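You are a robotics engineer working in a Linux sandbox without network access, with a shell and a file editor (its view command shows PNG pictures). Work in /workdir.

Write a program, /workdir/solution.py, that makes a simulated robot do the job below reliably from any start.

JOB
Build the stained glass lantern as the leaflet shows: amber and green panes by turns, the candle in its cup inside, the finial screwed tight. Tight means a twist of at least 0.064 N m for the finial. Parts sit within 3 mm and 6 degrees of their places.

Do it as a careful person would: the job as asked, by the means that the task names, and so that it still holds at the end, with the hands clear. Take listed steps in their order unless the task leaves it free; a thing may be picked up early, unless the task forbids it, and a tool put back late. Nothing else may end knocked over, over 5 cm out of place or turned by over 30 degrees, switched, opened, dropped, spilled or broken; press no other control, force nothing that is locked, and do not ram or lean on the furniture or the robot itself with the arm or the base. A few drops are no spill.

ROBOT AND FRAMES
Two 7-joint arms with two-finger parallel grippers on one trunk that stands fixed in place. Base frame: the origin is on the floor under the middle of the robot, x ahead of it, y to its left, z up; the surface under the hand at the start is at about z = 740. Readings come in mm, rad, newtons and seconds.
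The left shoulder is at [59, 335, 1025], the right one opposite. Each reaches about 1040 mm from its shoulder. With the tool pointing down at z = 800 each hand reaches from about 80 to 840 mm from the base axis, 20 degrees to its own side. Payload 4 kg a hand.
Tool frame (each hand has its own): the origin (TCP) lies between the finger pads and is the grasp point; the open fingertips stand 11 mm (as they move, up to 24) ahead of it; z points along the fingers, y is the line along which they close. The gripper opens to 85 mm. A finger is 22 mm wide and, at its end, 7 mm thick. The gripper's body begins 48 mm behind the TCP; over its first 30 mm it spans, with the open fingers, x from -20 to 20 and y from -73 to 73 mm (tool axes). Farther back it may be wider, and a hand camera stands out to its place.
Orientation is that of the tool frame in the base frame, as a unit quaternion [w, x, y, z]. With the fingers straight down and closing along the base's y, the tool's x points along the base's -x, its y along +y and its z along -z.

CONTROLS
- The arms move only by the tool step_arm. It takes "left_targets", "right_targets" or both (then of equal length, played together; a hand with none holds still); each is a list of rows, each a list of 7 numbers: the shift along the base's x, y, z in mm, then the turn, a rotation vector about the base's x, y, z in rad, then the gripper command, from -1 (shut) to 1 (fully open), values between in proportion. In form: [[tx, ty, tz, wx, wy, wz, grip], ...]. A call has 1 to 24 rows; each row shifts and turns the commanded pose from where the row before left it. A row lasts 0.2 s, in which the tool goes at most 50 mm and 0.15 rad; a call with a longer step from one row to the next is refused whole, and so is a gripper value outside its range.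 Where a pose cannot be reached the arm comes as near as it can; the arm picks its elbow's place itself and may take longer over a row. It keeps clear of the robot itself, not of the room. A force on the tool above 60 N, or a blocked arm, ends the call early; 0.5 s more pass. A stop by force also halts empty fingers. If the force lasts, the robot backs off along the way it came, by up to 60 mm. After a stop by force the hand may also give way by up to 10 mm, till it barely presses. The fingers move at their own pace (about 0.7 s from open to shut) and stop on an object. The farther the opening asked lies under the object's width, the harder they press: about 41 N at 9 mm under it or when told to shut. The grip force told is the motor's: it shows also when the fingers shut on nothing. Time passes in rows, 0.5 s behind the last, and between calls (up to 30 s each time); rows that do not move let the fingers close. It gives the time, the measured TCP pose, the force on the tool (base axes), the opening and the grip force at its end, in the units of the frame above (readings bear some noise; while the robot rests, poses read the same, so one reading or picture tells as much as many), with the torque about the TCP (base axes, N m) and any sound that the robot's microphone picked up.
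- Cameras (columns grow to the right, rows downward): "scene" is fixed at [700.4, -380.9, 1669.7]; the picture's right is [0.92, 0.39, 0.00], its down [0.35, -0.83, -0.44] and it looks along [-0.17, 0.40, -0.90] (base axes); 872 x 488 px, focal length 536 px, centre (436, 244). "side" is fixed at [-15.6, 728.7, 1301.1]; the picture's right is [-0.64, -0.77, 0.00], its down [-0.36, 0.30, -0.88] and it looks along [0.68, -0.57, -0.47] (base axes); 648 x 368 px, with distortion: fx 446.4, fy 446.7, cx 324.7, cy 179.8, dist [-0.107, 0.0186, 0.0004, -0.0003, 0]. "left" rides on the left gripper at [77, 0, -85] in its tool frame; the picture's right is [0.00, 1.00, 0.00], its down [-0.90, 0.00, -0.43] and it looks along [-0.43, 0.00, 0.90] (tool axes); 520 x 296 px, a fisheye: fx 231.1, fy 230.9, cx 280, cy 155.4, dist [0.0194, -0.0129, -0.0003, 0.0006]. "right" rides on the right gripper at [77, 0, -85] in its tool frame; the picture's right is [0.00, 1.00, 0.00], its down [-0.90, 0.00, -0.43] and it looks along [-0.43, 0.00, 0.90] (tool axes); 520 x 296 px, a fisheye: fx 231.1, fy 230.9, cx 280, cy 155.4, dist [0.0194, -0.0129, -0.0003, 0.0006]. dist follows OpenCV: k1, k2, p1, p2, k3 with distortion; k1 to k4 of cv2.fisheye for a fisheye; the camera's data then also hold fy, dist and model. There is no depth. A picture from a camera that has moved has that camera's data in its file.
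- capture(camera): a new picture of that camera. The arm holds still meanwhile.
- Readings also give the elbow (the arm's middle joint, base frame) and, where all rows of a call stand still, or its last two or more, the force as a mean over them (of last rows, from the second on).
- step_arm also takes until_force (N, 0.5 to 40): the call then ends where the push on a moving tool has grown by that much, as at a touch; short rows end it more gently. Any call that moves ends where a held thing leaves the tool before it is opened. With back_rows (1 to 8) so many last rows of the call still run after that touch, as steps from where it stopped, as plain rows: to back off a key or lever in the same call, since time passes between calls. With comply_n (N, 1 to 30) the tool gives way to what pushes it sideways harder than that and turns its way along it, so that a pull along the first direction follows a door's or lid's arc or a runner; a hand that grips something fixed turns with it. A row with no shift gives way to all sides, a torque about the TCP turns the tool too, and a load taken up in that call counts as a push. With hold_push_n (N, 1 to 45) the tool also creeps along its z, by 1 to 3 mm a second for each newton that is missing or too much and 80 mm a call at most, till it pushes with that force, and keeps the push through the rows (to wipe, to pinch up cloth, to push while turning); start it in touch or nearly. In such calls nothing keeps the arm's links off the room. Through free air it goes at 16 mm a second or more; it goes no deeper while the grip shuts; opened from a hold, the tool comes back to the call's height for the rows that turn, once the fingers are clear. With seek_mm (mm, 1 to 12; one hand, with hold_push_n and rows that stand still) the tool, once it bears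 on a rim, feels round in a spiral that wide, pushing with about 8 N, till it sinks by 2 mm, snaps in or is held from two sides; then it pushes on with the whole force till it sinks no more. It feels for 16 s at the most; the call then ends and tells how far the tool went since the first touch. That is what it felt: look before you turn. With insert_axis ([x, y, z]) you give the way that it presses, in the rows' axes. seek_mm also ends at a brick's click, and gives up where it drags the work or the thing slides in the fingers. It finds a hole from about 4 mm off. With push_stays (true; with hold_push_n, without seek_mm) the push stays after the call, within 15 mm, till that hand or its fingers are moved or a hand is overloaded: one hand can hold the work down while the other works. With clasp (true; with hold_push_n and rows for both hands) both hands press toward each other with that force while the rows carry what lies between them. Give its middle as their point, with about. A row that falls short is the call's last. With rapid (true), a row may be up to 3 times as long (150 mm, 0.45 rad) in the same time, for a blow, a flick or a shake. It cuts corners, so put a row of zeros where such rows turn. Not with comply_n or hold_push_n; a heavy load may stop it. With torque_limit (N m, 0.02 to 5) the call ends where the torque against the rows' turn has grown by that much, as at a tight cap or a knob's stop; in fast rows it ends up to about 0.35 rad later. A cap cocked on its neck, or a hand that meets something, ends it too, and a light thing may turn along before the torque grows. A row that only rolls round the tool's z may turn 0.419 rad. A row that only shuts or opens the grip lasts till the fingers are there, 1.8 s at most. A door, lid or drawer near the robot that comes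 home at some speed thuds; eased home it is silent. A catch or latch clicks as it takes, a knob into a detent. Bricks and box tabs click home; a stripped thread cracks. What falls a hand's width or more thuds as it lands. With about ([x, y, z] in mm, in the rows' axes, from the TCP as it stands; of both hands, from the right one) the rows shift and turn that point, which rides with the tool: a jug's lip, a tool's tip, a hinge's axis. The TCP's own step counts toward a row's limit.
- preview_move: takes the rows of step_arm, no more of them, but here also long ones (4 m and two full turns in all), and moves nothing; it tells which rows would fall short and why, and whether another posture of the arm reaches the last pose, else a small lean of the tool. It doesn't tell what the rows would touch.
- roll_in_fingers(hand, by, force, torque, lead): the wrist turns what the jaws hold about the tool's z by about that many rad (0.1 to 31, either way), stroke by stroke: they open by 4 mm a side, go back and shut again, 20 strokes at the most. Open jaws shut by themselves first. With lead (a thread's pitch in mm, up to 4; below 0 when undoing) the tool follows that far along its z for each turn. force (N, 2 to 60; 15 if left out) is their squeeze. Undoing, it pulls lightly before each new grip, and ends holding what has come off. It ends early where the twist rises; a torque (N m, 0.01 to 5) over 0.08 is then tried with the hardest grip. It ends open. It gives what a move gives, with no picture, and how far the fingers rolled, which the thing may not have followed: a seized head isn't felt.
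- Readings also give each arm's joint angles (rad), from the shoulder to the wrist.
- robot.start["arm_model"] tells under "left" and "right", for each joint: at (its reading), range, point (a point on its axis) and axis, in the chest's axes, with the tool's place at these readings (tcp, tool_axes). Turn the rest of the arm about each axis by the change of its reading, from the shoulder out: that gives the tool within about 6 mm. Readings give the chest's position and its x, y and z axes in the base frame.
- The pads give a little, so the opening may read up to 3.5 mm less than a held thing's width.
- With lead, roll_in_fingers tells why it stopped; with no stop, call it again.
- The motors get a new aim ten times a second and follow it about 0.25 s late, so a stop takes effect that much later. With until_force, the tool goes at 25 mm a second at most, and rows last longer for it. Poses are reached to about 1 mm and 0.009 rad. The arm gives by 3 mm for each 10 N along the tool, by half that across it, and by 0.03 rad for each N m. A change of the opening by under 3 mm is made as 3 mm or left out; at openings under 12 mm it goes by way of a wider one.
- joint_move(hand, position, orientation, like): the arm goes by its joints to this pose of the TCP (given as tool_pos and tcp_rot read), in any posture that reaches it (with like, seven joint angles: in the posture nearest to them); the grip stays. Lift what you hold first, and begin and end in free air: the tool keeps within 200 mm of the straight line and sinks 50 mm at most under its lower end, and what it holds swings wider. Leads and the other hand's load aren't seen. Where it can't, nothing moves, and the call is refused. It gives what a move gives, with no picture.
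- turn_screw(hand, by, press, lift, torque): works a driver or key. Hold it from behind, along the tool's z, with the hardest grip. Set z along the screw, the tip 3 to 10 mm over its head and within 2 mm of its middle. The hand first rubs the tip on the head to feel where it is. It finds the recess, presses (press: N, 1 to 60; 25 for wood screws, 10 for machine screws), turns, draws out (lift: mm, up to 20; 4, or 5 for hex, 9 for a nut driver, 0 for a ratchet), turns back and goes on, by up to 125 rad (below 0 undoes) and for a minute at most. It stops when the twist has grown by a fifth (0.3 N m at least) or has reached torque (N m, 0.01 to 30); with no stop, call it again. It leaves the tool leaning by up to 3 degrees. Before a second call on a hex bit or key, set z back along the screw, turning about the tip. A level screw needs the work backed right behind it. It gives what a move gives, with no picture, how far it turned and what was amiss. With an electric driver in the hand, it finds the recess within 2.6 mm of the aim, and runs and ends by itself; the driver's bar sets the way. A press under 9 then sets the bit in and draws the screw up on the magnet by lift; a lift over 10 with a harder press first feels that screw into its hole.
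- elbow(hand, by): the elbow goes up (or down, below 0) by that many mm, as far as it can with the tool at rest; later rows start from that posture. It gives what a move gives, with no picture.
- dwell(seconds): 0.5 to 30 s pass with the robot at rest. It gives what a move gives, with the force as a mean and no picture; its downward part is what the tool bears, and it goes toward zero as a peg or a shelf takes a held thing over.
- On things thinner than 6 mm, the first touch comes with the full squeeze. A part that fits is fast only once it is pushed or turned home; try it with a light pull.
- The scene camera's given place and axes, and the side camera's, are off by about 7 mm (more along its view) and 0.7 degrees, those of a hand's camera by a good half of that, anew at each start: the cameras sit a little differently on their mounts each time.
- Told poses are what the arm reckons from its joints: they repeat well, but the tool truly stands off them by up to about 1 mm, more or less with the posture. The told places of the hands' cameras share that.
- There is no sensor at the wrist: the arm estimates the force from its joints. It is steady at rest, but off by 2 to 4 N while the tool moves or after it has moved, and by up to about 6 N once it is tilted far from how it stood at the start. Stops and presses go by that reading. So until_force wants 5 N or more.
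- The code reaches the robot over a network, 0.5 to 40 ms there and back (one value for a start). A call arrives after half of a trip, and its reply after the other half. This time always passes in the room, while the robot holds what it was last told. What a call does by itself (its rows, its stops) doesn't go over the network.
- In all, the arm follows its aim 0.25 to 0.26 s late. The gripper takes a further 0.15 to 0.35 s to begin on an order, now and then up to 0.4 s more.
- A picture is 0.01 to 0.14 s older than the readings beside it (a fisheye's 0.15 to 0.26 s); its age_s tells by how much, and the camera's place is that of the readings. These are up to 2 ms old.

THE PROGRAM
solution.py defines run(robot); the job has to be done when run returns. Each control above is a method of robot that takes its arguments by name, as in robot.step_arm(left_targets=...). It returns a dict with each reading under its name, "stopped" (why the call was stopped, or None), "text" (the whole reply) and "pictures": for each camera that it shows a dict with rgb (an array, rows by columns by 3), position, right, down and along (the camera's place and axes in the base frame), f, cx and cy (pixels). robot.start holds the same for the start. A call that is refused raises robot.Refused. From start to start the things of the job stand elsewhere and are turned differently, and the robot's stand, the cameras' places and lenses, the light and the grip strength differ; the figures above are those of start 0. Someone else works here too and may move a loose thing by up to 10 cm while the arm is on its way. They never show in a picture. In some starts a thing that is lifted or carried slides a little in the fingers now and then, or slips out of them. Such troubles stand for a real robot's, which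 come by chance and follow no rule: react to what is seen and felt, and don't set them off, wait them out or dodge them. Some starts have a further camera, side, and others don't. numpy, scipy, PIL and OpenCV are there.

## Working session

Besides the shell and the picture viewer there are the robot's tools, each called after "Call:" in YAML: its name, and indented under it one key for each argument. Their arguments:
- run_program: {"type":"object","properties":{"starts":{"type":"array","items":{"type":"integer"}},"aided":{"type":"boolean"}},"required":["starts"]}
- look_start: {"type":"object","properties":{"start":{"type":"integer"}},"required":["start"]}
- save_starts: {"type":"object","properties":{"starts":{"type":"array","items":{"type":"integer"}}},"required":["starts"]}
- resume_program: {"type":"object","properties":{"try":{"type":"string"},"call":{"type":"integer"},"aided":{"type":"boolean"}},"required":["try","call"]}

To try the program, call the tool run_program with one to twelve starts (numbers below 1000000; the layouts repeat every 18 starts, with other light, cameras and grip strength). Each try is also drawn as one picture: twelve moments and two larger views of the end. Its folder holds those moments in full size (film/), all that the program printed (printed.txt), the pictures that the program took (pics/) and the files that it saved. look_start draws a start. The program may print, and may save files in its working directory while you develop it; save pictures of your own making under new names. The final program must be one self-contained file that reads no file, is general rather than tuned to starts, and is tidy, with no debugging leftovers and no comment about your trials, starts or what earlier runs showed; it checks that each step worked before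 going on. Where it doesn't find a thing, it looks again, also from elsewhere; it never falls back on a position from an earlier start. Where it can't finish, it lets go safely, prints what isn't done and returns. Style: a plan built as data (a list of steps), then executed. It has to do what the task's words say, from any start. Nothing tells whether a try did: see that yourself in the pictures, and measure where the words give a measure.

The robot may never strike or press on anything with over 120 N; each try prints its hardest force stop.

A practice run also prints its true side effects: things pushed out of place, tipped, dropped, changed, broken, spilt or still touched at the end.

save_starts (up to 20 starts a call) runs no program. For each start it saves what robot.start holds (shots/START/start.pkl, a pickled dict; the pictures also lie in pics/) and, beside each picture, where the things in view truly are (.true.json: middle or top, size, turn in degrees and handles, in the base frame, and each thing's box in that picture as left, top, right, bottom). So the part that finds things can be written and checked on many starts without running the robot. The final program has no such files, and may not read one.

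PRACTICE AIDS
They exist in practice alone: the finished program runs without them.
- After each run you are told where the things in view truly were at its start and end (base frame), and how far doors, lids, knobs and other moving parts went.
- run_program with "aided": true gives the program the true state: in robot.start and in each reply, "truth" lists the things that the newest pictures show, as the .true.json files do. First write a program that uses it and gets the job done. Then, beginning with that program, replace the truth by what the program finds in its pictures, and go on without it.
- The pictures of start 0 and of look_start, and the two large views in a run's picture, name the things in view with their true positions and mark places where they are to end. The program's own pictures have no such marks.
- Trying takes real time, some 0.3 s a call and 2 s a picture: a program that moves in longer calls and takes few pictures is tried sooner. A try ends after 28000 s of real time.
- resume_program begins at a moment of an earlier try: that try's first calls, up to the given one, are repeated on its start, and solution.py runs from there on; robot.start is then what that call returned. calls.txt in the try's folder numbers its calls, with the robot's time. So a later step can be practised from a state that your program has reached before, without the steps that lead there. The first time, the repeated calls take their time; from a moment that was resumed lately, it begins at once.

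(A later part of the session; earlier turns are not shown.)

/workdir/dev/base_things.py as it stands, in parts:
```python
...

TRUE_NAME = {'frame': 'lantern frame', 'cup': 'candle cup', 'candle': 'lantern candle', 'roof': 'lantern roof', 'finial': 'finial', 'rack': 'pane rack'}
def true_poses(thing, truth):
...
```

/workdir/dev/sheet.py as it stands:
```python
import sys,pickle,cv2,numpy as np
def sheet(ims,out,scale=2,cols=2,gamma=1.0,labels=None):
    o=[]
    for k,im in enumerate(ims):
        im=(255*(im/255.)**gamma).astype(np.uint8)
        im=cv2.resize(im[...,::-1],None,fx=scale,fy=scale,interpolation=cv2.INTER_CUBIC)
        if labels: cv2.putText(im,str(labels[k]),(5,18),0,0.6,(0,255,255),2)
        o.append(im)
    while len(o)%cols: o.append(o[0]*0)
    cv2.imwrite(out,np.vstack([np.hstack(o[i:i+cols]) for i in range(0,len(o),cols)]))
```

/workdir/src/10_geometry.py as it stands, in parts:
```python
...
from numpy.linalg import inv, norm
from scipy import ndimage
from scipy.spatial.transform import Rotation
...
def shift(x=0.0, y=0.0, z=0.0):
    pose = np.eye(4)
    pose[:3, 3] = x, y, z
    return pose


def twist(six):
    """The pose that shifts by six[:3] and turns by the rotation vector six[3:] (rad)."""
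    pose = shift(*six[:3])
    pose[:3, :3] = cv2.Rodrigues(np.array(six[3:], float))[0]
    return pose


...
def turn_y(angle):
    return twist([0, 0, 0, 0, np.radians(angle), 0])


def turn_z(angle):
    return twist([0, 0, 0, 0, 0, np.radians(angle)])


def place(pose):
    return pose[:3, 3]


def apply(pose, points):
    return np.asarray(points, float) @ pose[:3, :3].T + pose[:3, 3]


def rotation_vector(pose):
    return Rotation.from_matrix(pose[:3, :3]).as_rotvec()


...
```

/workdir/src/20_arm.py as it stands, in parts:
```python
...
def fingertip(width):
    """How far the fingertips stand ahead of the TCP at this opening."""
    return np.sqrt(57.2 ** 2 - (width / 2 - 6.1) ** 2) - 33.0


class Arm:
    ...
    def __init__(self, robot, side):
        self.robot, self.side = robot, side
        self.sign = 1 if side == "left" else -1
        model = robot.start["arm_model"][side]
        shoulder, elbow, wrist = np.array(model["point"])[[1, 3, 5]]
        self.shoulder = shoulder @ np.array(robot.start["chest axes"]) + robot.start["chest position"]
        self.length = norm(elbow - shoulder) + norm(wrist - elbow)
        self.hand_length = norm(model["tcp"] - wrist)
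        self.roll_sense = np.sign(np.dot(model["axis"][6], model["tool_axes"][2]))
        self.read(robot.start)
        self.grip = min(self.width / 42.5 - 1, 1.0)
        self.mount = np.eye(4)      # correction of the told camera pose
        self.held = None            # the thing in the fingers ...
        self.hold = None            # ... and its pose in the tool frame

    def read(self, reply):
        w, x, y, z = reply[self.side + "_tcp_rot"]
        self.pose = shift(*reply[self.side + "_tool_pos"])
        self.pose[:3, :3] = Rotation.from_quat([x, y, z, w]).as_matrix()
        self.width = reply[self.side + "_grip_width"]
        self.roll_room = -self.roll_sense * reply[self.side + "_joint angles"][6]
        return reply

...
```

View /workdir/tmp/a.png

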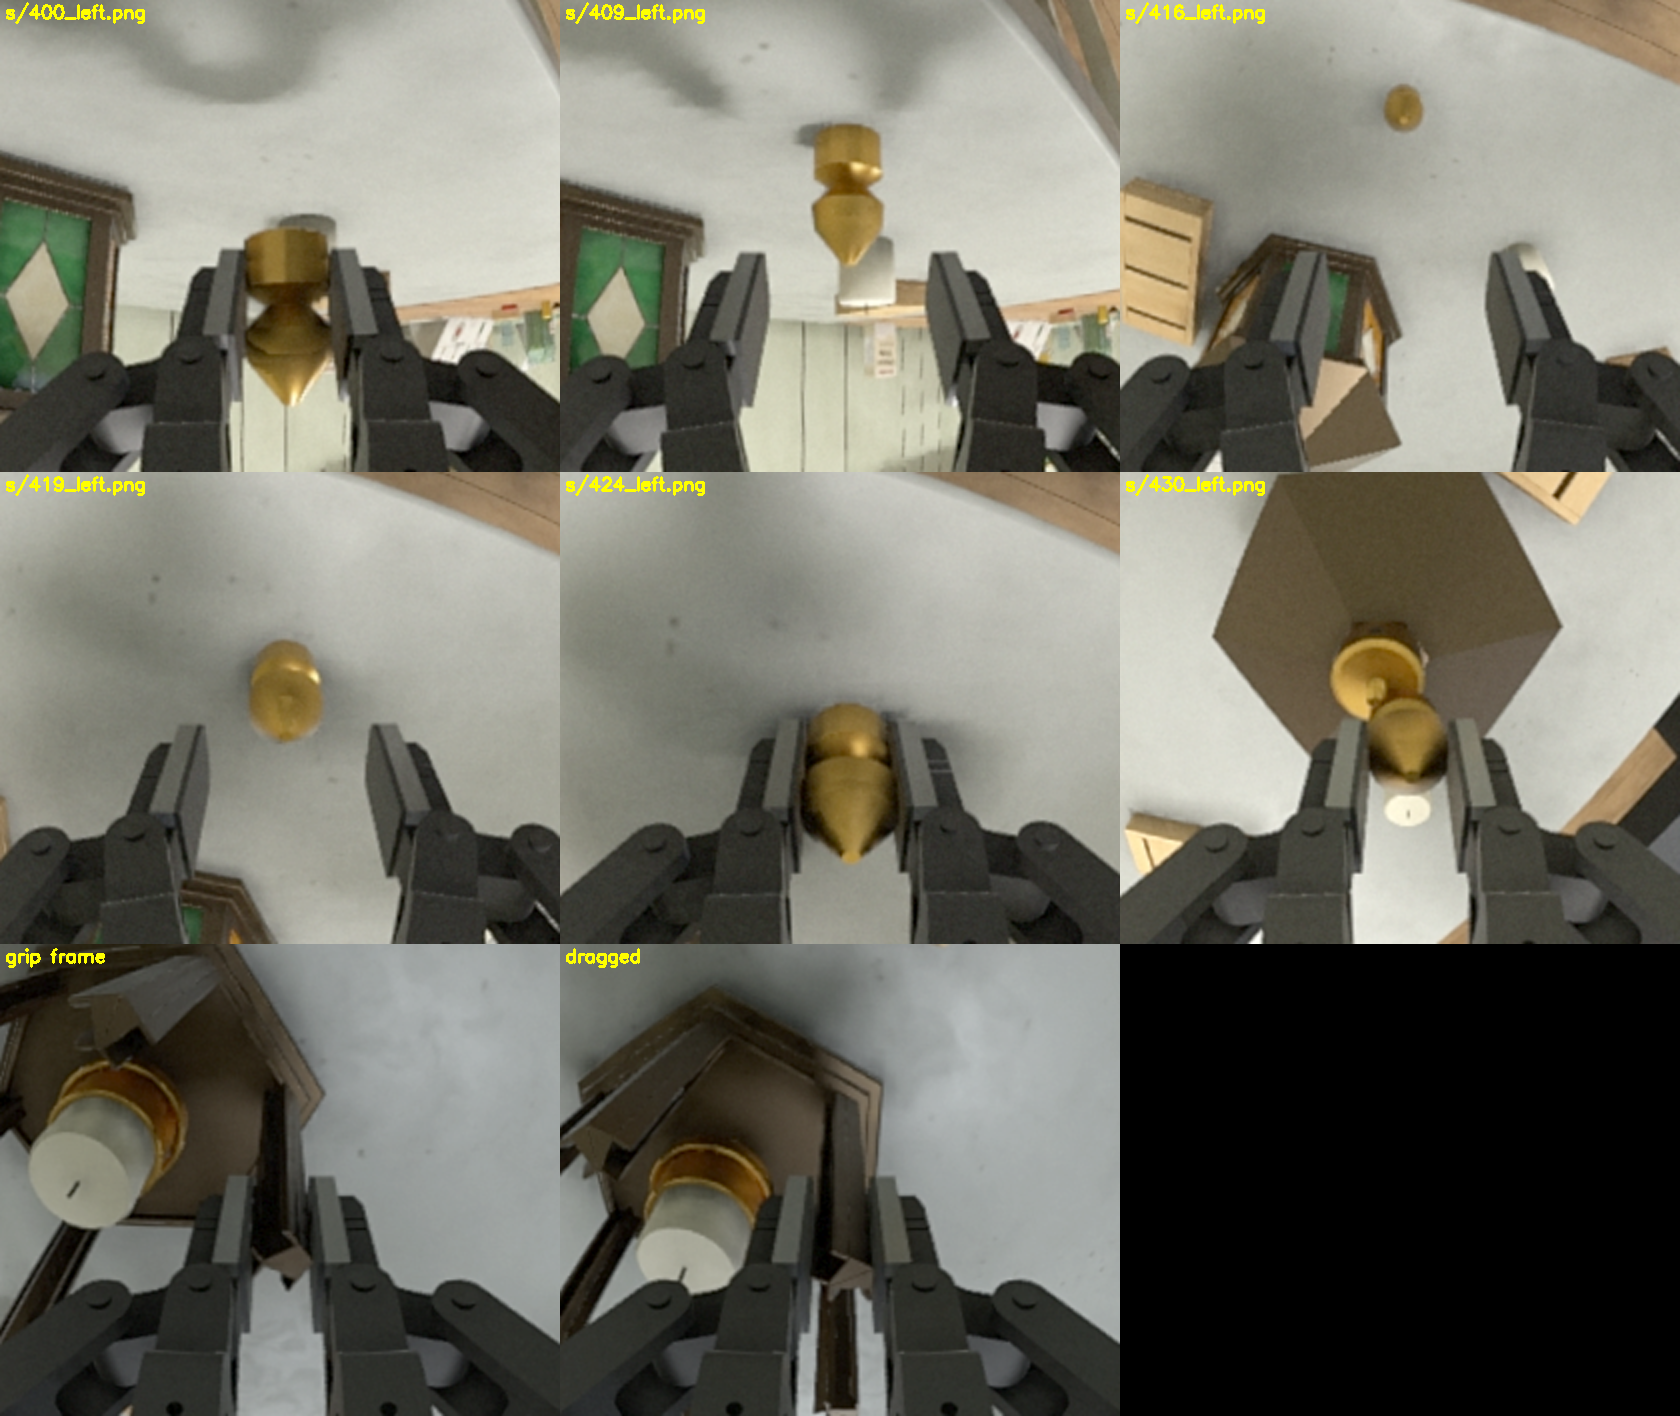

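```bash
cd /workdir && cat > dev/data.py <<'E'
import glob,pickle,re,numpy as np
def logs(pattern='runs/01[5-7]_start*'):
    for d in sorted(glob.glob(pattern)):
        try: yield d, pickle.load(open(d+'/log.pkl','rb'))
        except FileNotFoundError: pass
E
cat > tmp/c1.py <<'E'
import sys; sys.path.insert(0,'dev')
from data import *; from geo import *
np.set_printoptions(precision=2,suppress=True,linewidth=200)
X,Y=np.meshgrid(np.arange(320,760,8.),np.arange(-480,620,8.))
P=np.stack([X,Y,0*X+740],-1).reshape(-1,3)
for d,L in logs():
    out=d[-7:]
    for side in ('left','right'):
        v=[]
        for e in L:
            if e['side']!=side: continue
            rgb=e['pic']['rgb'].astype(float); c=rgb[10:170:3,90:450:3].reshape(-1,3)
            ok=(c.min(1)>60)&(c.max(1)<250)&(c.max(1)/np.maximum(c.min(1),1)<1.15)
            if ok.sum()>500: m=np.median(c[ok],0); v.append([m[1],np.median(c[ok,0]/c[ok,1]),np.median(c[ok,2]/c[ok,1]),(c.max(1)>=254).mean()])
        v=np.array(v); out+=f' | {side[0]} G {np.percentile(v[:,0],[0,50,100]).round()} r {np.percentile(v[:,1],[5,50,95])} b {np.percentile(v[:,2],[5,50,95])} sat {v[:,3].max():.2f}'
    print(out)
E
python tmp/c1.py
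cat > tmp/v2.py <<'E'
import sys; sys.path.insert(0,'dev')
from data import *; from sheet import *
tags=sys.argv[2].split(','); ims=[];lab=[]
for s in sys.argv[1].split(','):
    d,L=next(logs(f'runs/*_start{s}'))
    for t in tags:
        e=[e for e in L if e['tag']==t][0]; ims.append(e['pic']['rgb'][:,90:470]); lab.append(s+' '+t)
sheet(ims,'tmp/a.png',scale=1.25,cols=4,labels=lab)
E
python tmp/v2.py 24,33 "near cup,hover cup,near candle,hover candle,far amber pane 1,hover amber pane 3,hover green pane 3,done green pane 3"
```

```text
_start0 | l G [135. 160. 177.] r [0.95 0.96 0.96] b [0.93 0.94 0.95] sat 0.00 | r G [136. 153. 179.] r [0.97 0.97 0.97] b [0.92 0.93 0.94] sat 0.01
_start1 | l G [125. 152. 172.] r [0.97 0.98 0.98] b [0.92 0.93 0.94] sat 0.01 | r G [126. 138. 162.] r [0.98 0.98 0.99] b [0.92 0.93 0.94] sat 0.00
_start2 | l G [136. 164. 194.] r [0.93 0.93 0.94] b [0.93 0.95 0.96] sat 0.01 | r G [146. 166. 195.] r [0.98 0.98 0.98] b [0.92 0.93 0.94] sat 0.01
_start3 | l G [138. 163. 187.] r [0.98 0.99 0.99] b [0.92 0.93 0.93] sat 0.00 | r G [148. 163. 191.] r [1.   1.01 1.01] b [0.9  0.91 0.92] sat 0.02
_start4 | l G [127. 152. 185.] r [0.98 0.98 0.99] b [0.95 0.96 0.97] sat 0.02 | r G [133. 152. 184.] r [0.97 0.97 0.98] b [0.91 0.93 0.94] sat 0.00
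start23 | l G [133. 150. 187.] r [0.97 0.97 0.98] b [0.91 0.92 0.93] sat 0.00 | r G [131. 163. 192.] r [0.96 0.96 0.97] b [0.92 0.94 0.95] sat 0.00
start24 | l G [125. 150. 167.] r [1.02 1.03 1.03] b [0.91 0.92 0.93] sat 0.00 | r G [120. 150. 169.] r [0.98 0.99 0.99] b [1.01 1.03 1.04] sat 0.00
start26 | l G [150. 172. 216.] r [0.99 0.99 0.99] b [0.91 0.92 0.93] sat 0.05 | r G [118. 134. 156.] r [0.98 0.98 0.98] b [0.92 0.93 0.95] sat 0.00
start27 | l G [153. 175. 201.] r [0.95 0.95 0.95] b [0.93 0.94 0.95] sat 0.03 | r G [137. 160. 197.] r [0.96 0.97 0.97] b [0.9  0.91 0.93] sat 0.01
start28 | l G [138. 166. 206.] r [0.98 0.98 0.99] b [0.92 0.93 0.94] sat 0.02 | r G [134. 153. 171.] r [0.97 0.98 0.98] b [0.93 0.94 0.94] sat 0.00
start29 | l G [131. 156. 179.] r [0.99 0.99 1.  ] b [0.92 0.93 0.94] sat 0.00 | r G [135. 160. 192.] r [0.98 0.98 0.99] b [0.92 0.93 0.94] sat 0.01Traceback (most recent call last):
  File "/workdir/tmp/c1.py", line 15, in <module>
    v=np.array(v); out+=f' | {side[0]} G {np.percentile(v[:,0],[0,50,100]).round()} r {np.percentile(v[:,1],[5,50,95])} b {np.percentile(v[:,2],[5,50,95])} sat {v[:,3].max():.2f}'
                                                        ~^^^^^
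IndexError: too many indices for array: array is 1-dimensional, but 2 were indexed
```

View /workdir/tmp/a.png

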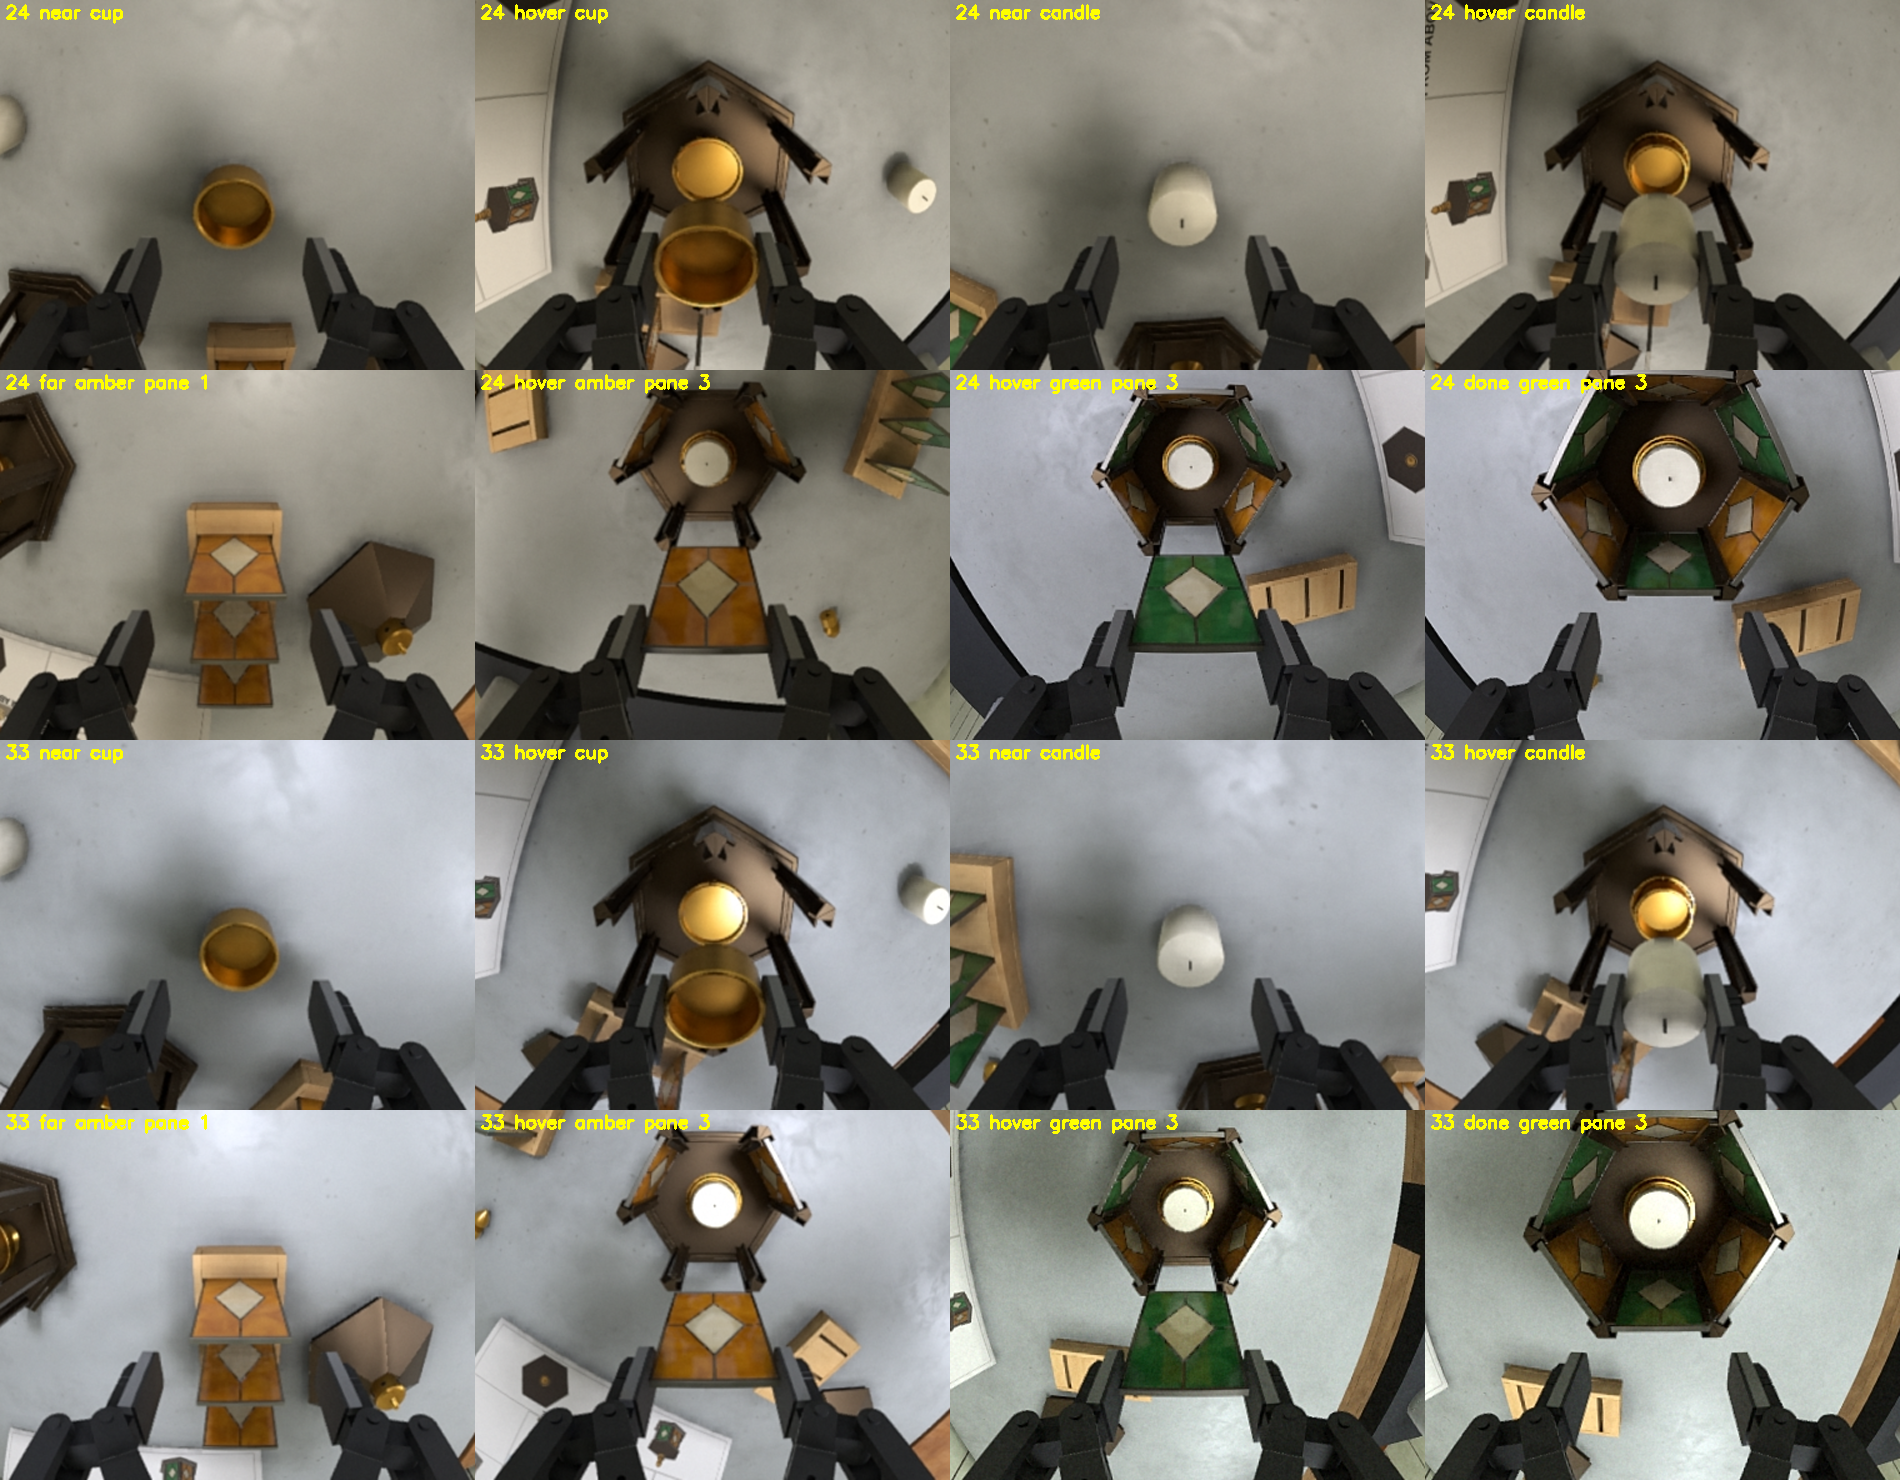

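```bash
cd /workdir && cat > tmp/v3.py <<'E'
import sys; sys.path.insert(0,'dev')
from data import *; from sheet import *
def get(s,t): 
    d,L=next(logs(f'runs/*_start{s}')); return [e for e in L if e['tag']==t][0]['pic']['rgb']
L4=pickle.load(open('runs/004_start0/log.pkl','rb')); L3=pickle.load(open('runs/003_start0/log.pkl','rb'))
print([e['tag'] for e in L3]); print([e['tag'] for e in L4])
ims=[get(24,'done cup')[20:240,170:390],get(24,'grip frame')[40:260,130:350],get(24,'done green pane 1')[0:220,170:390],
     get(24,'near roof')[40:260,170:390],get(24,'aside roof')[0:220,40:260],get(24,'stood')[60:280,170:390]]
sheet(ims,'tmp/a.png',scale=2.9,cols=3,gamma=0.65)
E
python tmp/v3.py
```

```text
['frame_hi', 'frame_top', 'frame_obl', 'frame_side', 'cup', 'rack', 'rack2', 'rack3', 'roof', 'roof_side', 'candle', 'finial', 'leaflet', 'leaflet', 'leaflet']
['ring0', 'top0', 'ring30', 'top30', 'ring60', 'top60', 'ring90', 'top90', 'ring120', 'top120', 'ring150', 'top150', 'ring180', 'top180', 'ring210', 'top210', 'ring240', 'top240', 'ring270', 'top270', 'ring300', 'top300', 'post85', 'post145', 'near', 'near', 'near', 'near', 'near', 'grip0.5', 'grip0.0', 'grip-0.5', 'grip-1.0', 'grip1.0', 'hand', 'hand90', 'hand180', 'hand270']
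```

View /workdir/tmp/a.png

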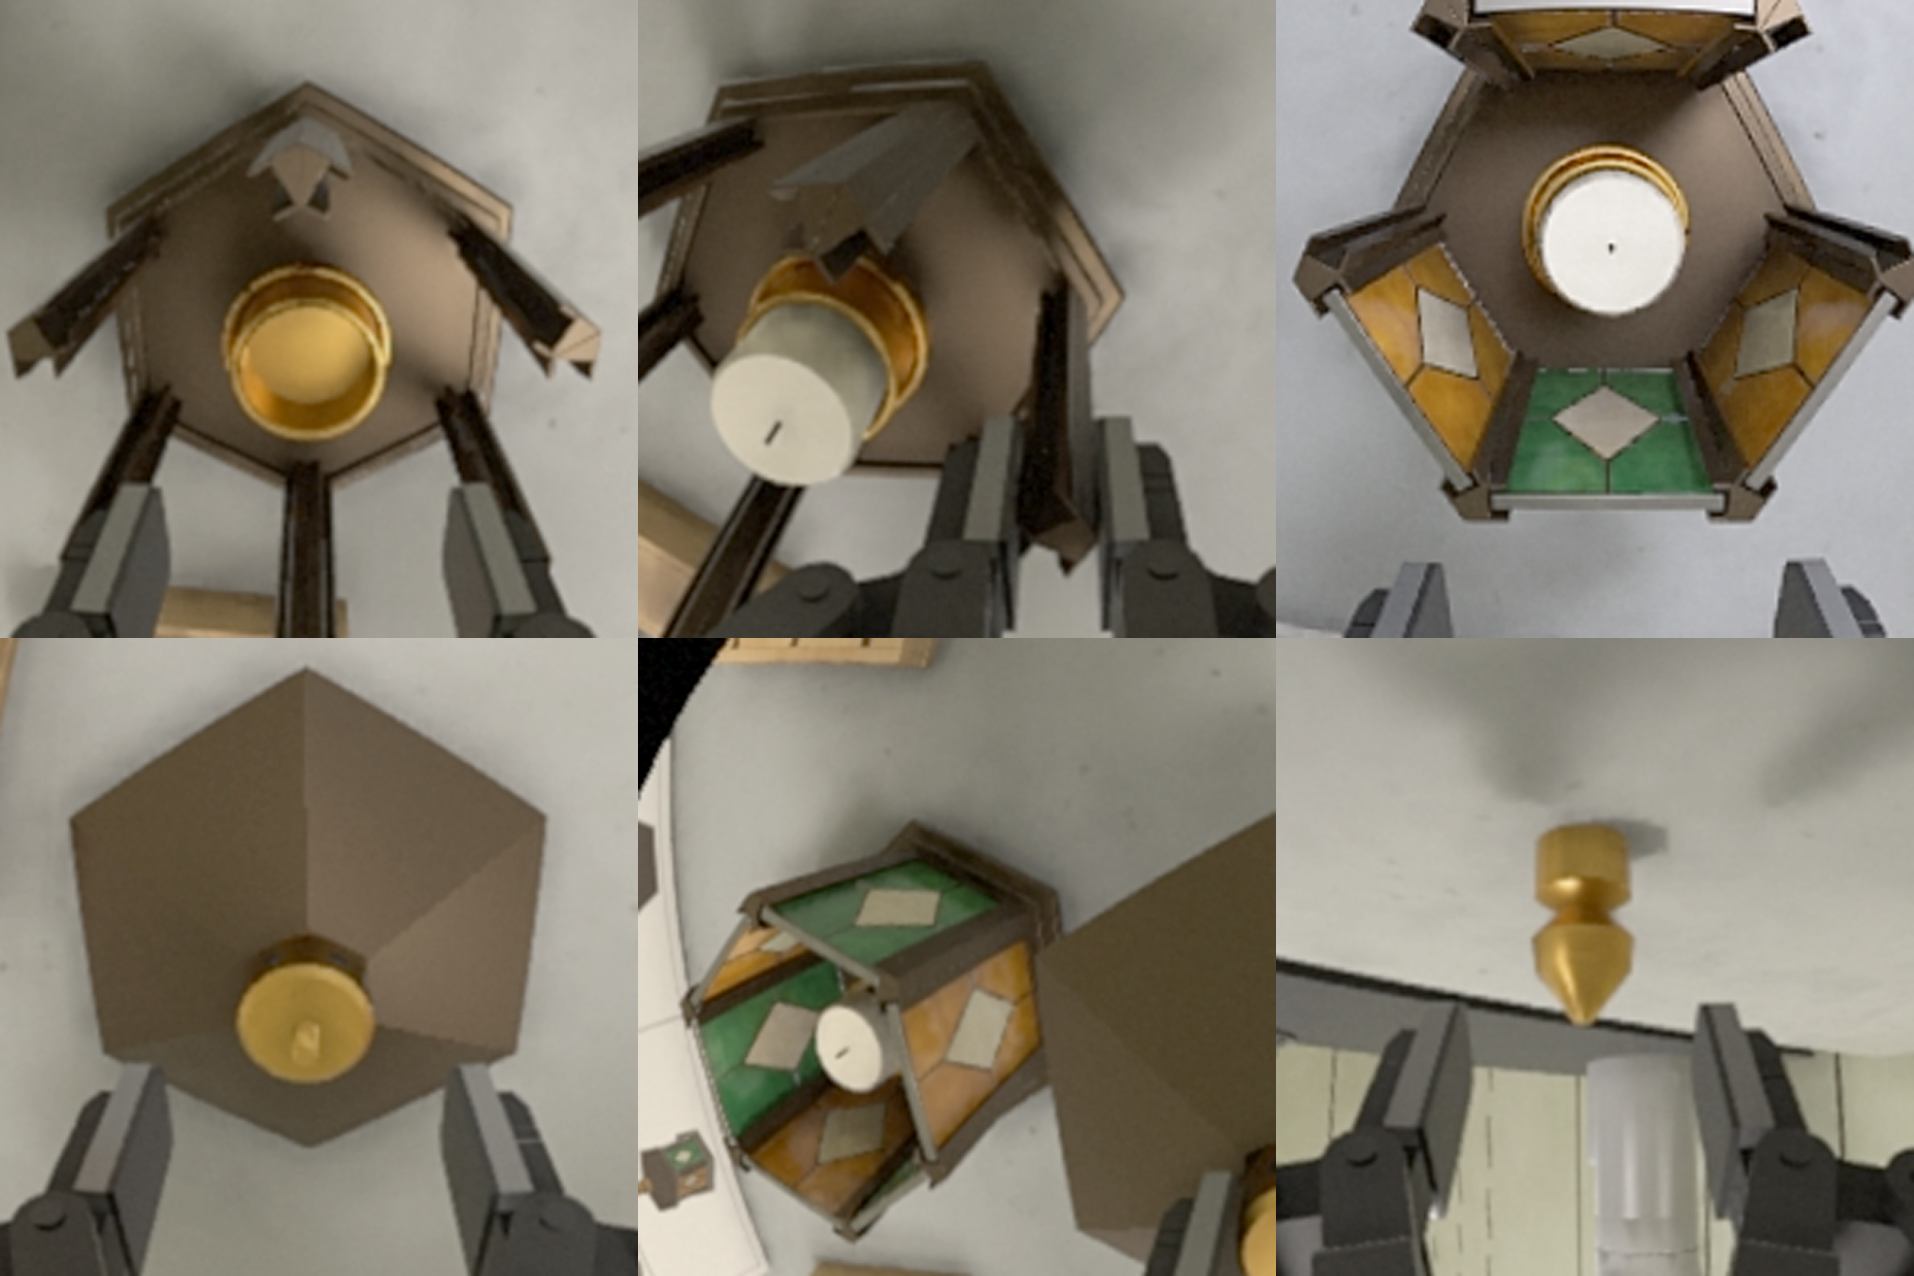

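```bash
cd /workdir && sed -i 's/^from scipy import ndimage$/from scipy import ndimage\nfrom scipy.spatial import ConvexHull/' src/10_geometry.py && cat > src/15_things.py <<'E'


# --------------------------------------------------------------------------------------- things

# Swatches of each material: the logarithms of brightness, red/green and blue/green, all relative
# to the table near by. "dark" is the frame and the roof, "pale" the wax and the panes' diamonds.
PALETTE = {
    "table": [(0.0, 0.0, 0.0), (-0.3, 0.0, -0.02)],
    "dark": [(-1.3, 0.15, -0.2), (-0.7, 0.2, -0.25), (-0.1, 0.18, -0.15)],
    "brass": [(-0.1, 0.35, -1.0), (-0.6, 0.5, -1.1), (0.3, 0.25, -0.6)],
    "wood": [(0.1, 0.22, -0.35), (-0.25, 0.28, -0.4)],
    "amber": [(-0.2, 0.55, -1.1), (-0.7, 0.55, -1.1)],
    "green": [(-0.5, -0.6, -0.5), (-1.0, -0.6, -0.7)],
    "pale": [(0.35, 0.0, -0.08)],
    "other": [(-1.3, 0.0, 0.0)],
}
SWATCH_SPREAD = np.array([0.2, 0.06, 0.1])
MATERIALS = list(PALETTE)
TABLE, OTHER = MATERIALS.index("table"), MATERIALS.index("other")


class Solid:
    """A convex body of one material."""

    def __init__(self, material, points):
        hull = ConvexHull(points)
        self.material = MATERIALS.index(material)
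        self.points = hull.points[hull.vertices]
        self.planes = np.unique(hull.equations.round(5), axis=0)
        self.middle = self.points.mean(0)
        self.size = norm(self.points - self.middle, axis=1).max()

    def distance(self, origin, rays):
        """How far each ray goes until it meets the solid; infinite where it misses."""
        result = np.full(len(rays), np.inf)
        offset = self.middle - origin
        close = offset @ offset - (rays @ offset) ** 2 < self.size ** 2
        if close.any():
            slope = rays[close] @ self.planes[:, :3].T + 1e-12
            cut = -(self.planes[:, :3] @ origin + self.planes[:, 3]) / slope
            enter, leave = np.where(slope < 0, cut, 0).max(1), np.where(slope > 0, cut, np.inf).min(1)
            result[close] = np.where(enter < leave, enter, np.inf)
        return result


def rings(corners, *profile):
    """The corners of regular polygons, each given as (radius, z)."""
    angles = np.linspace(0, 2 * np.pi, corners, endpoint=False)
    return np.array([[r * np.cos(a), r * np.sin(a), z] for r, z in profile for a in angles])


def box(xs, ys, zs):
    return np.array(list(itertools.product(xs, ys, zs)), float)


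def frame_solids():
    wing = apply(turn_z(30), box((51.0, 61.0), (-24.0,), (14, 115.0)))
    post = np.vstack([wing, wing * [1, -1, 1], box((70.4,), (0,), (14, 115.0))])
    return [Solid("dark", rings(6, (83.0, 0), (83.0, 6.0), (75.0, 14))),
            Solid("brass", rings(24, (26.5, 34.0), (26.5, 40.0))),
            *(Solid("dark", apply(turn_z(angle), post)) for angle in range(0, 360, 60))]


def pane_solids(colour):
    diamond = np.vstack([box((-2.1, 2.1), (-16.0, 16.0), (50,)), box((-2.1, 2.1), (0,), 50 + 28.0 * np.array([-1, 1]))])
    return [Solid(colour, box((-2, 2), 28.0 * np.array([-1, 1]), 50 + 50.0 * np.array([-1, 1]))), Solid("pale", diamond)]


def hand_solids(width):
    tip, half = fingertip(width), width / 2
    pad = np.vstack([box((-11, 11), (half, half + 7), (tip, tip - 38)), box((-8, 8), (half + 15,), (tip - 10, tip - 38))])
    links = np.vstack([box((-19, 19), (half - 2, half + 26), (tip - 38,)), box((-20, 20), (5, half + 40), (-55,))])
    return [Solid("other", part * [1, side, 1]) for part in (pad, links) for side in (1, -1)]


def make_shapes():
    return {
        "frame": frame_solids(),
        "cup": [Solid("brass", rings(24, (22.2, 0), (22.2, 24.0)))],
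        "candle": [Solid("other", rings(24, (19.0, 0), (19.0, 35.0))), Solid("pale", rings(24, (19.05, 34.9), (19.05, 35.05)))],
        "amber": pane_solids("amber"),
        "green": pane_solids("green"),
        "rack": [Solid("wood", box(70.0 * np.array([-1, 1]), 36.0 * np.array([-1, 1]), (0, 28.0)))],
        "roof": [Solid("dark", rings(6, (75.0, 0), (82.0, 8.0), (16.0, 48.0))),
                 Solid("brass", rings(24, (16.0, 47.0), (16.0, 64.0))),
                 Solid("brass", rings(8, (2.8, 64), (2.8, 76)))],
        "finial": [Solid("brass", rings(16, (12.4, 0), (12.4, 14.0), (6.0, 19.0))),
                   Solid("brass", rings(16, (6.0, 19.0), (12.4, 27.0), (10.0, 34.0), (2.0, 46.0)))],
    }


SHAPES = make_shapes()


@dataclass(eq=False)
class Thing:
    name: str
    solids: list
    pose: np.ndarray = None

    @property
    def corners(self):
        """The corners of all its solids, in its own frame."""
        return np.vstack([solid.points for solid in self.solids])

    @property
    def middle(self):
        return apply(self.pose, [0, 0, self.corners[:, 2].max() / 2])


def cast(origin, rays, things):
    """The solid that each ray meets first (or None), its material and its distance."""
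    solids = np.full(len(rays), None)
    materials, least = np.full(len(rays), TABLE), np.full(len(rays), np.inf)
    for thing in things:
        start, directions = apply(inv(thing.pose), origin), rays @ thing.pose[:3, :3]
        for solid in thing.solids:
            distance = solid.distance(start, directions)
            nearer = distance < least
            solids[nearer], materials[nearer], least[nearer] = solid, solid.material, distance[nearer]
    return solids, materials, least
E
cat > src/30_vision.py <<'E'


# --------------------------------------------------------------------------------------- vision

WORKSPACE = np.array([[240.0, 860.0], [-540.0, 700.0]])     # where things are looked for: x and y


class View:
    """A picture of a hand's fisheye camera."""

    def __init__(self, arm, picture, table):
        self.arm, self.tool = arm, arm.pose
        self.told = shift(*picture["position"])
        self.told[:3, :3] = Rotation.from_matrix(np.transpose([picture[k] for k in ("right", "down", "along")])).as_matrix()
        self.focal = np.array([picture["f"], picture["fy"]])
        self.centre = np.array([picture["cx"], picture["cy"]])
        self.bend = np.array([*picture["dist"][::-1], 1.0])
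        self.hand = Thing("hand", hand_solids(arm.width), arm.pose)
        self.rgb = picture["rgb"].astype(np.float32)
        self.classify(table)

    @property
    def pose(self):
        return self.told @ self.arm.mount

    def project(self, points):
        local = apply(inv(self.pose), points)
        off_axis = norm(local[..., :2], axis=-1, keepdims=True) + 1e-9
        angle = np.arctan2(off_axis, local[..., 2:])
        return self.centre + self.focal * local[..., :2] / off_axis * angle * np.polyval(self.bend, np.minimum(angle, 1.3) ** 2)

    def rays(self, pixels):
        flat = (pixels - self.centre) / self.focal
        angle = bent = norm(flat, axis=-1, keepdims=True) + 1e-9
        for _ in range(4):
            angle = bent / np.polyval(self.bend, angle ** 2)
        return np.concatenate([flat / bent * np.sin(angle), np.cos(angle)], -1) @ self.pose[:3, :3].T

    def inside(self, pixels, margin=3):
        size = np.array(self.rgb.shape[1::-1])
        return (((pixels > margin) & (pixels < size - 1 - margin)).all(-1)
                & (norm((pixels - self.centre) / self.focal, axis=-1) < 1.08))

    def classify(self, table):
        """Balances the picture on the table's grey; gives each pixel its odds for each material."""
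        size = self.rgb.shape[1::-1]
        pixels = np.stack(np.meshgrid(np.arange(1.5, size[0], 4), np.arange(1.5, size[1], 4)), -1)
        rays, origin = self.rays(pixels), place(self.pose)
        covered = np.isfinite(cast(origin, rays.reshape(-1, 3), [self.hand])[2]).reshape(rays.shape[:2])
        clear = self.inside(pixels, 0) & ~covered
        ground = origin[:2] + rays[..., :2] * (origin[2] - table) / np.maximum(-rays[..., 2:], 1e-3)
        on_table = clear & ((ground > WORKSPACE[:, 0] + 50) & (ground < WORKSPACE[:, 1] - 80)).all(-1)
        small = cv2.resize(self.rgb, clear.shape[::-1], interpolation=cv2.INTER_AREA) + 1
        bright, tint = small.mean(2), small / small.mean(2, keepdims=True)
        on_table &= bright > 0.55 * np.percentile(bright[on_table], 80)
        white = np.median(tint[on_table], axis=0)
        grey = (on_table & (np.abs(tint - white).max(2) < 0.04)).astype(np.float32)
        light = ((ndimage.gaussian_filter(grey * bright, 6) + 0.02 * np.median(bright[on_table]))
                 / (ndimage.gaussian_filter(grey, 6) + 0.02))
        self.rgb /= white * np.median(light[on_table])
        colour = cv2.GaussianBlur(self.rgb, (0, 0), 0.7) / cv2.resize(light / np.median(light[on_table]), size)[..., None] + 0.05
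        self.features = np.log(np.dstack([colour.mean(2) / 1.05, colour[..., 0] / colour[..., 1], colour[..., 2] / colour[..., 1]]))
        scaled = (self.features / SWATCH_SPREAD).astype(np.float32)
        odds = np.dstack([sum(1 / (2 + cv2.transform(cv2.subtract(scaled, (*(swatch / SWATCH_SPREAD), 0)) ** 2, np.ones((1, 3)))) ** 3
                              for swatch in swatches) for swatches in PALETTE.values()])
        self.odds = odds / odds.sum(2, keepdims=True)
        self.clear = cv2.resize(clear.astype(np.float32), size)


def sample(image, pixels):
    pixels = pixels.astype(np.float32)
    return cv2.remap(image, pixels[..., 0], pixels[..., 1], cv2.INTER_LINEAR)


class Outline:
    """Points on those edges of a thing that a view should show, given the other things."""

    def __init__(self, thing, view, others):
        self.thing, self.view = thing, view
        eye = apply(inv(thing.pose), place(view.pose))
        points, tangents, owners = [], [], []
        for solid in thing.solids:
            ahead = (solid.middle - eye) / norm(solid.middle - eye)
            across = np.cross(ahead, np.eye(3)[np.abs(ahead).argmin()])
            rays = solid.points - eye
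            flat = rays @ np.transpose([across, np.cross(ahead, across)]) / np.maximum(rays @ ahead, 1)[:, None]
            corners = solid.points[cv2.convexHull(flat.astype(np.float32), returnPoints=False)[:, 0]]
            corners = np.vstack([corners, corners[:1]])
            lengths = norm(np.diff(view.project(apply(thing.pose, corners)), axis=0), axis=1) + 1e-6
            marks = np.r_[0, lengths.cumsum()]
            steps = np.arange(0.7, marks[-1], max(2.0, np.sqrt(marks[-1]) / 6))
            side = np.searchsorted(marks, steps) - 1
            tangents.append(np.diff(corners, axis=0)[side] / lengths[side, None])
            points.append(corners[side] + tangents[-1] * (steps - marks[side])[:, None])
            owners += [solid] * len(steps)
        self.points, self.tangents = np.vstack(points), np.vstack(tangents)
        pixels, normals = self.pixels()
        rays = view.rays(np.vstack([pixels - 0.5 * normals, pixels + 2.0 * normals]))
        solids, materials, distances = (a.reshape(2, -1) for a in cast(place(view.pose), rays, [thing, view.hand, *others]))
        keep = (view.inside(pixels) & (solids[0] == np.array(owners)) & (materials[0] != materials[1])
                & (distances[1] > distances[0] - 8) & ~np.isin(solids[1], view.hand.solids))
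        self.points, self.tangents, self.materials = self.points[keep], self.tangents[keep], materials[:, keep]

    def pixels(self):
        """Where the points lie in the picture, and the edge's outward normals there."""
        pixels, further = self.view.project(apply(self.thing.pose, [self.points, self.points + 0.1 * self.tangents]))
        along = (further - pixels) / (norm(further - pixels, axis=1, keepdims=True) + 1e-9)
        return pixels, along[:, ::-1] * [1, -1]

    def measure(self, reach):
        """Looks across the edge, about reach pixels far. Returns for each point how far out the
        edge is seen, how clear it is (0 to 1), and how its pixel moves out as the point shifts."""
        pixels, normals = self.pixels()
        steps = np.arange(-np.ceil(1.6 * reach) - 3, np.ceil(1.6 * reach) + 3.1, 0.5)
        lines = pixels[:, None] + steps[:, None] * normals[:, None]
        colour, odds = sample(self.view.rgb, lines), sample(self.view.odds, lines)
        narrow, wide = colour[:, 6:-2] - colour[:, 2:-6], colour[:, 8:] - colour[:, :-8]
        slope = np.maximum((narrow * wide).sum(2) / (norm(wide, axis=2) + 1e-3), 0)
        rows = np.arange(len(pixels))
        inner = odds[rows, :, self.materials[0]] - odds[rows, :, self.materials[1]]
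        fitting = np.clip(0.25 + inner[:, :-8] - inner[:, 8:], 0.03, 1)
        steps = steps[4:-4]
        peaks = (slope[:, 1:-1] >= slope[:, :-2]) & (slope[:, 1:-1] > slope[:, 2:])
        score = (np.sqrt(slope) * fitting * np.exp(-0.5 * (steps / reach) ** 2))[:, 1:-1] * peaks
        best = score.argmax(1) + 1
        before, top, after = (slope[rows, best + k] for k in (-1, 0, 1))
        offset = steps[best] + 0.25 * np.clip((after - before) / (2 * top - before - after + 1e-6), -2, 2)
        clearness = np.clip(top / 0.15 - 0.2, 0, 1) * (score.max(1) > 0) * np.minimum(4 * fitting[rows, best], 1)
        moved = self.view.project(apply(self.thing.pose, self.points) + 0.1 * np.eye(3)[:, None])
        return offset, clearness, ((moved - pixels) * normals).sum(2).T / 0.1


def pull(points, gradient, pivot):
    """How the points' pixels move out as a body shifts along and turns about the pivot's axes."""
    return np.hstack([gradient @ pivot[:3, :3], np.cross(points - place(pivot), gradient) @ pivot[:3, :3]])


def adjust(free, views, things, reaches=(5, 3, 1.5, 1.5), calibrate=False):
    """Moves things till their outlines lie on the edges in the views, and with calibrate the cameras
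    on their mounts too. free gives for each thing a pivot and how far it is likely to shift along
    and turn (rad) about the pivot's axes. Returns the share of each thing's outline that is seen."""
    bodies = list(free) + (list({view.arm.side: view.arm for view in views}.values()) if calibrate else [])
    spread = np.concatenate([free[body][1] if body in free else [3.0] * 3 + [0.008] * 3 for body in bodies])
    slot = {body: slice(6 * k, 6 * k + 6) for k, body in enumerate(bodies)}
    total = np.zeros(len(spread))
    for reach in reaches:
        outlines = [Outline(thing, view, [other for other in things if other is not thing]) for thing in free for view in views]
        outlines = [outline for outline in outlines if len(outline.points) > 3]
        for _ in range(3):
            matrix, vector = np.diag(spread ** -2.0), -total / spread ** 2
            seen = {thing: [np.zeros(1)] for thing in free}
            for outline in outlines:
                thing, view = outline.thing, outline.view
                offset, clearness, gradient = outline.measure(reach)
                points = apply(thing.pose, outline.points)
                rows = np.zeros((len(points), len(spread)))
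                rows[:, slot[thing]] = pull(points, gradient, free[thing][0])
                if calibrate:
                    rows[:, slot[view.arm]] = -pull(points, gradient, view.pose)
                weight = clearness / (1 + (2.5 * offset / reach) ** 2) * min(1.0, 150 / len(points))
                matrix += rows.T * weight @ rows
                vector += rows.T * weight @ offset
                seen[thing].append((clearness > 0.2) & (np.abs(offset) < 1.3))
            step = np.linalg.solve(matrix, vector)
            total += step
            for body in bodies:
                if body in free:
                    pivot = free[body][0]
                    body.pose = pivot @ twist(step[slot[body]]) @ inv(pivot) @ body.pose
                else:
                    body.mount = body.mount @ twist(step[slot[body]])
    return {thing: np.concatenate(seen[thing]).mean() for thing in free}
E
cat > dev/vis.py <<'E'
"""dev helpers: load the sources, build views and true scenes from logs"""
import sys,types,pickle,numpy as np,cv2
sys.path.insert(0,'dev')
from data import *
from sheet import sheet
np.set_printoptions(precision=2,suppress=True,linewidth=220)
def load(files=('10_geometry','15_things','20_arm','30_vision'),edit=None):
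    m=types.ModuleType('sol'); sys.modules['sol']=m
    s=''.join(open(f'src/{f}.py').read() for f in files)
    if edit: s=edit(s)
    exec(compile(s,'sol','exec'),m.__dict__); return m
S=load()
class FakeArm:
    def __init__(s,side): s.side=side; s.mount=np.eye(4)
def mkview(e,arms,table=740.):
    a=arms[e['side']]; a.pose=e['tool']; a.width=e['w']; v=S.View(a,e['pic'],table); v.raw=e['pic']['rgb']; v.tag=e['tag']; return v
KIND={'lantern frame':'frame','candle cup':'cup','lantern candle':'candle','lantern roof':'roof','finial':'finial','pane rack':'rack','amber pane':'amber','green pane':'green'}
def true_things(truth,lying_ok=True):
    out=[]
    for t in truth:
        k=KIND.get(t['name'])
        if not k: continue
        yaw=t['yaw']+(90 if k in('amber','green','rack') else 0)
        if t['tilt']>45 and k=='finial' and lying_ok: P=S.shift(*t['centre'])@S.turn_z(yaw)@S.turn_y(-90)@S.shift(z=-23)
        elif t['tilt']>20: continue
        else:
            P=S.shift(*t['centre'])@S.turn_z(yaw)@S.shift(z=-t['size'][2]/2)
            if abs(P[2,3]-740)<1.1: P[2,3]=740
        out.append(S.Thing(k,S.SHAPES[k],P))
    return out
def survey_truth(L):
    T={}
    for e in L[:8]:
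        for t in e['truth']: T[(t['name'],)+tuple(np.round(np.array(t['centre'][:2])/1).tolist())]=t
    out=[]
    for t in T.values():
        if not any(o['name']==t['name'] and np.linalg.norm(np.subtract(o['centre'],t['centre']))<10 for o in out): out.append(t)
    return out
def draw(view,things,which=None,scale=3,crop=None,gamma=0.75):
    im=(255*(view.raw/255.)**gamma).astype(np.uint8)
    im=cv2.resize(im,None,fx=scale,fy=scale,interpolation=cv2.INTER_CUBIC)
    for t in (which or things):
        o=S.Outline(t,view,[x for x in things if x is not t])
        if len(o.points)<1: continue
        px,n=o.pixels(); off,cl,_=o.measure(1.5)
        for p,f,c in zip(px,off,cl):
            cv2.circle(im,tuple(np.round(((p+.5)*scale-.5)*16).astype(int).tolist()),14,(0,255,0) if c>.2 and abs(f)<1.3 else (255,0,0),-1,cv2.LINE_AA,4)
    if crop is not None:
        x0,y0,x1,y1=[int(c*scale) for c in crop]; im=im[y0:y1,x0:x1]
    return im
def on_table(t): return (S.shift(*t.middle),[10,10,.01,1e-4,1e-4,.2])
E
cat > tmp/t1.py <<'E'
import sys,time; sys.path.insert(0,'dev')
from vis import *
for d,L in logs('runs/017_start2[46]'):
    arms={s:FakeArm(s) for s in('left','right')}
    t0=time.time(); V=[mkview(e,arms) for e in L[:8]]; t1=time.time()
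    T=true_things(survey_truth(L)); P0={t:t.pose for t in T}
    free={t:on_table(t) for t in T if t.name not in('amber','green')}
    q=S.adjust(free,V,T,calibrate=True)
    print(d,t1-t0,time.time()-t1)
    for t in free: print(t.name,round(q[t],2),(t.pose-P0[t])[:3,3],np.degrees(S.rotation_vector(t.pose@S.inv(P0[t]))))
    for a in arms.values(): print(a.side,a.mount[:3,3],np.degrees(S.rotation_vector(a.mount)))
sheet([draw(V[k],T) for k in (3,7)],'tmp/a.png',scale=1,cols=1)
E
python tmp/t1.py
```

```text
runs/017_start24 0.5663237571716309 0.4540426731109619
frame 0.95 [ 0.08 -1.16  0.  ] [-0.   -0.   -0.36]
cup 0.83 [ 0.41 -0.6  -0.  ] [ 0.   0.  -2.2]
candle 0.67 [-1.65  0.24  0.  ] [-0.   -0.    5.83]
roof 0.93 [-0.3  -0.92  0.  ] [ 0.   -0.    0.05]
finial 0.98 [-1.04 -1.67  0.  ] [-0.    0.   -0.29]
rack 0.96 [-0.58 -0.88 -0.  ] [-0.   0.  -0.1]
rack 0.96 [-0.55 -0.84 -0.  ] [-0.   -0.   -0.22]
left [ 4.08 -1.28 -3.74] [-0.27  0.02  0.13]
right [-3.07 -2.04  0.64] [0.23 0.   0.23]
runs/017_start26 0.5297448635101318 0.5449268817901611
frame 0.94 [0.7  1.02 0.  ] [-0.   -0.   -0.55]
cup 0.86 [ 0.4   1.34 -0.  ] [-0.   -0.    0.46]
candle 0.52 [-0.55 -0.14  0.  ] [ 0.   -0.   -0.66]
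roof 0.94 [-1.61  1.01  0.  ] [0.  0.  0.2]
finial 0.93 [-0.51  0.99 -0.  ] [0.   0.   1.22]
rack 0.99 [-0.01  0.89 -0.  ] [-0.    0.    0.47]
rack 0.94 [-1.07  1.89 -0.  ] [-0.   -0.    0.25]
left [3.04 5.21 2.04] [0.16 0.06 0.07]
right [ 3.28  1.16 12.09] [0.12 0.11 0.1 ]
```

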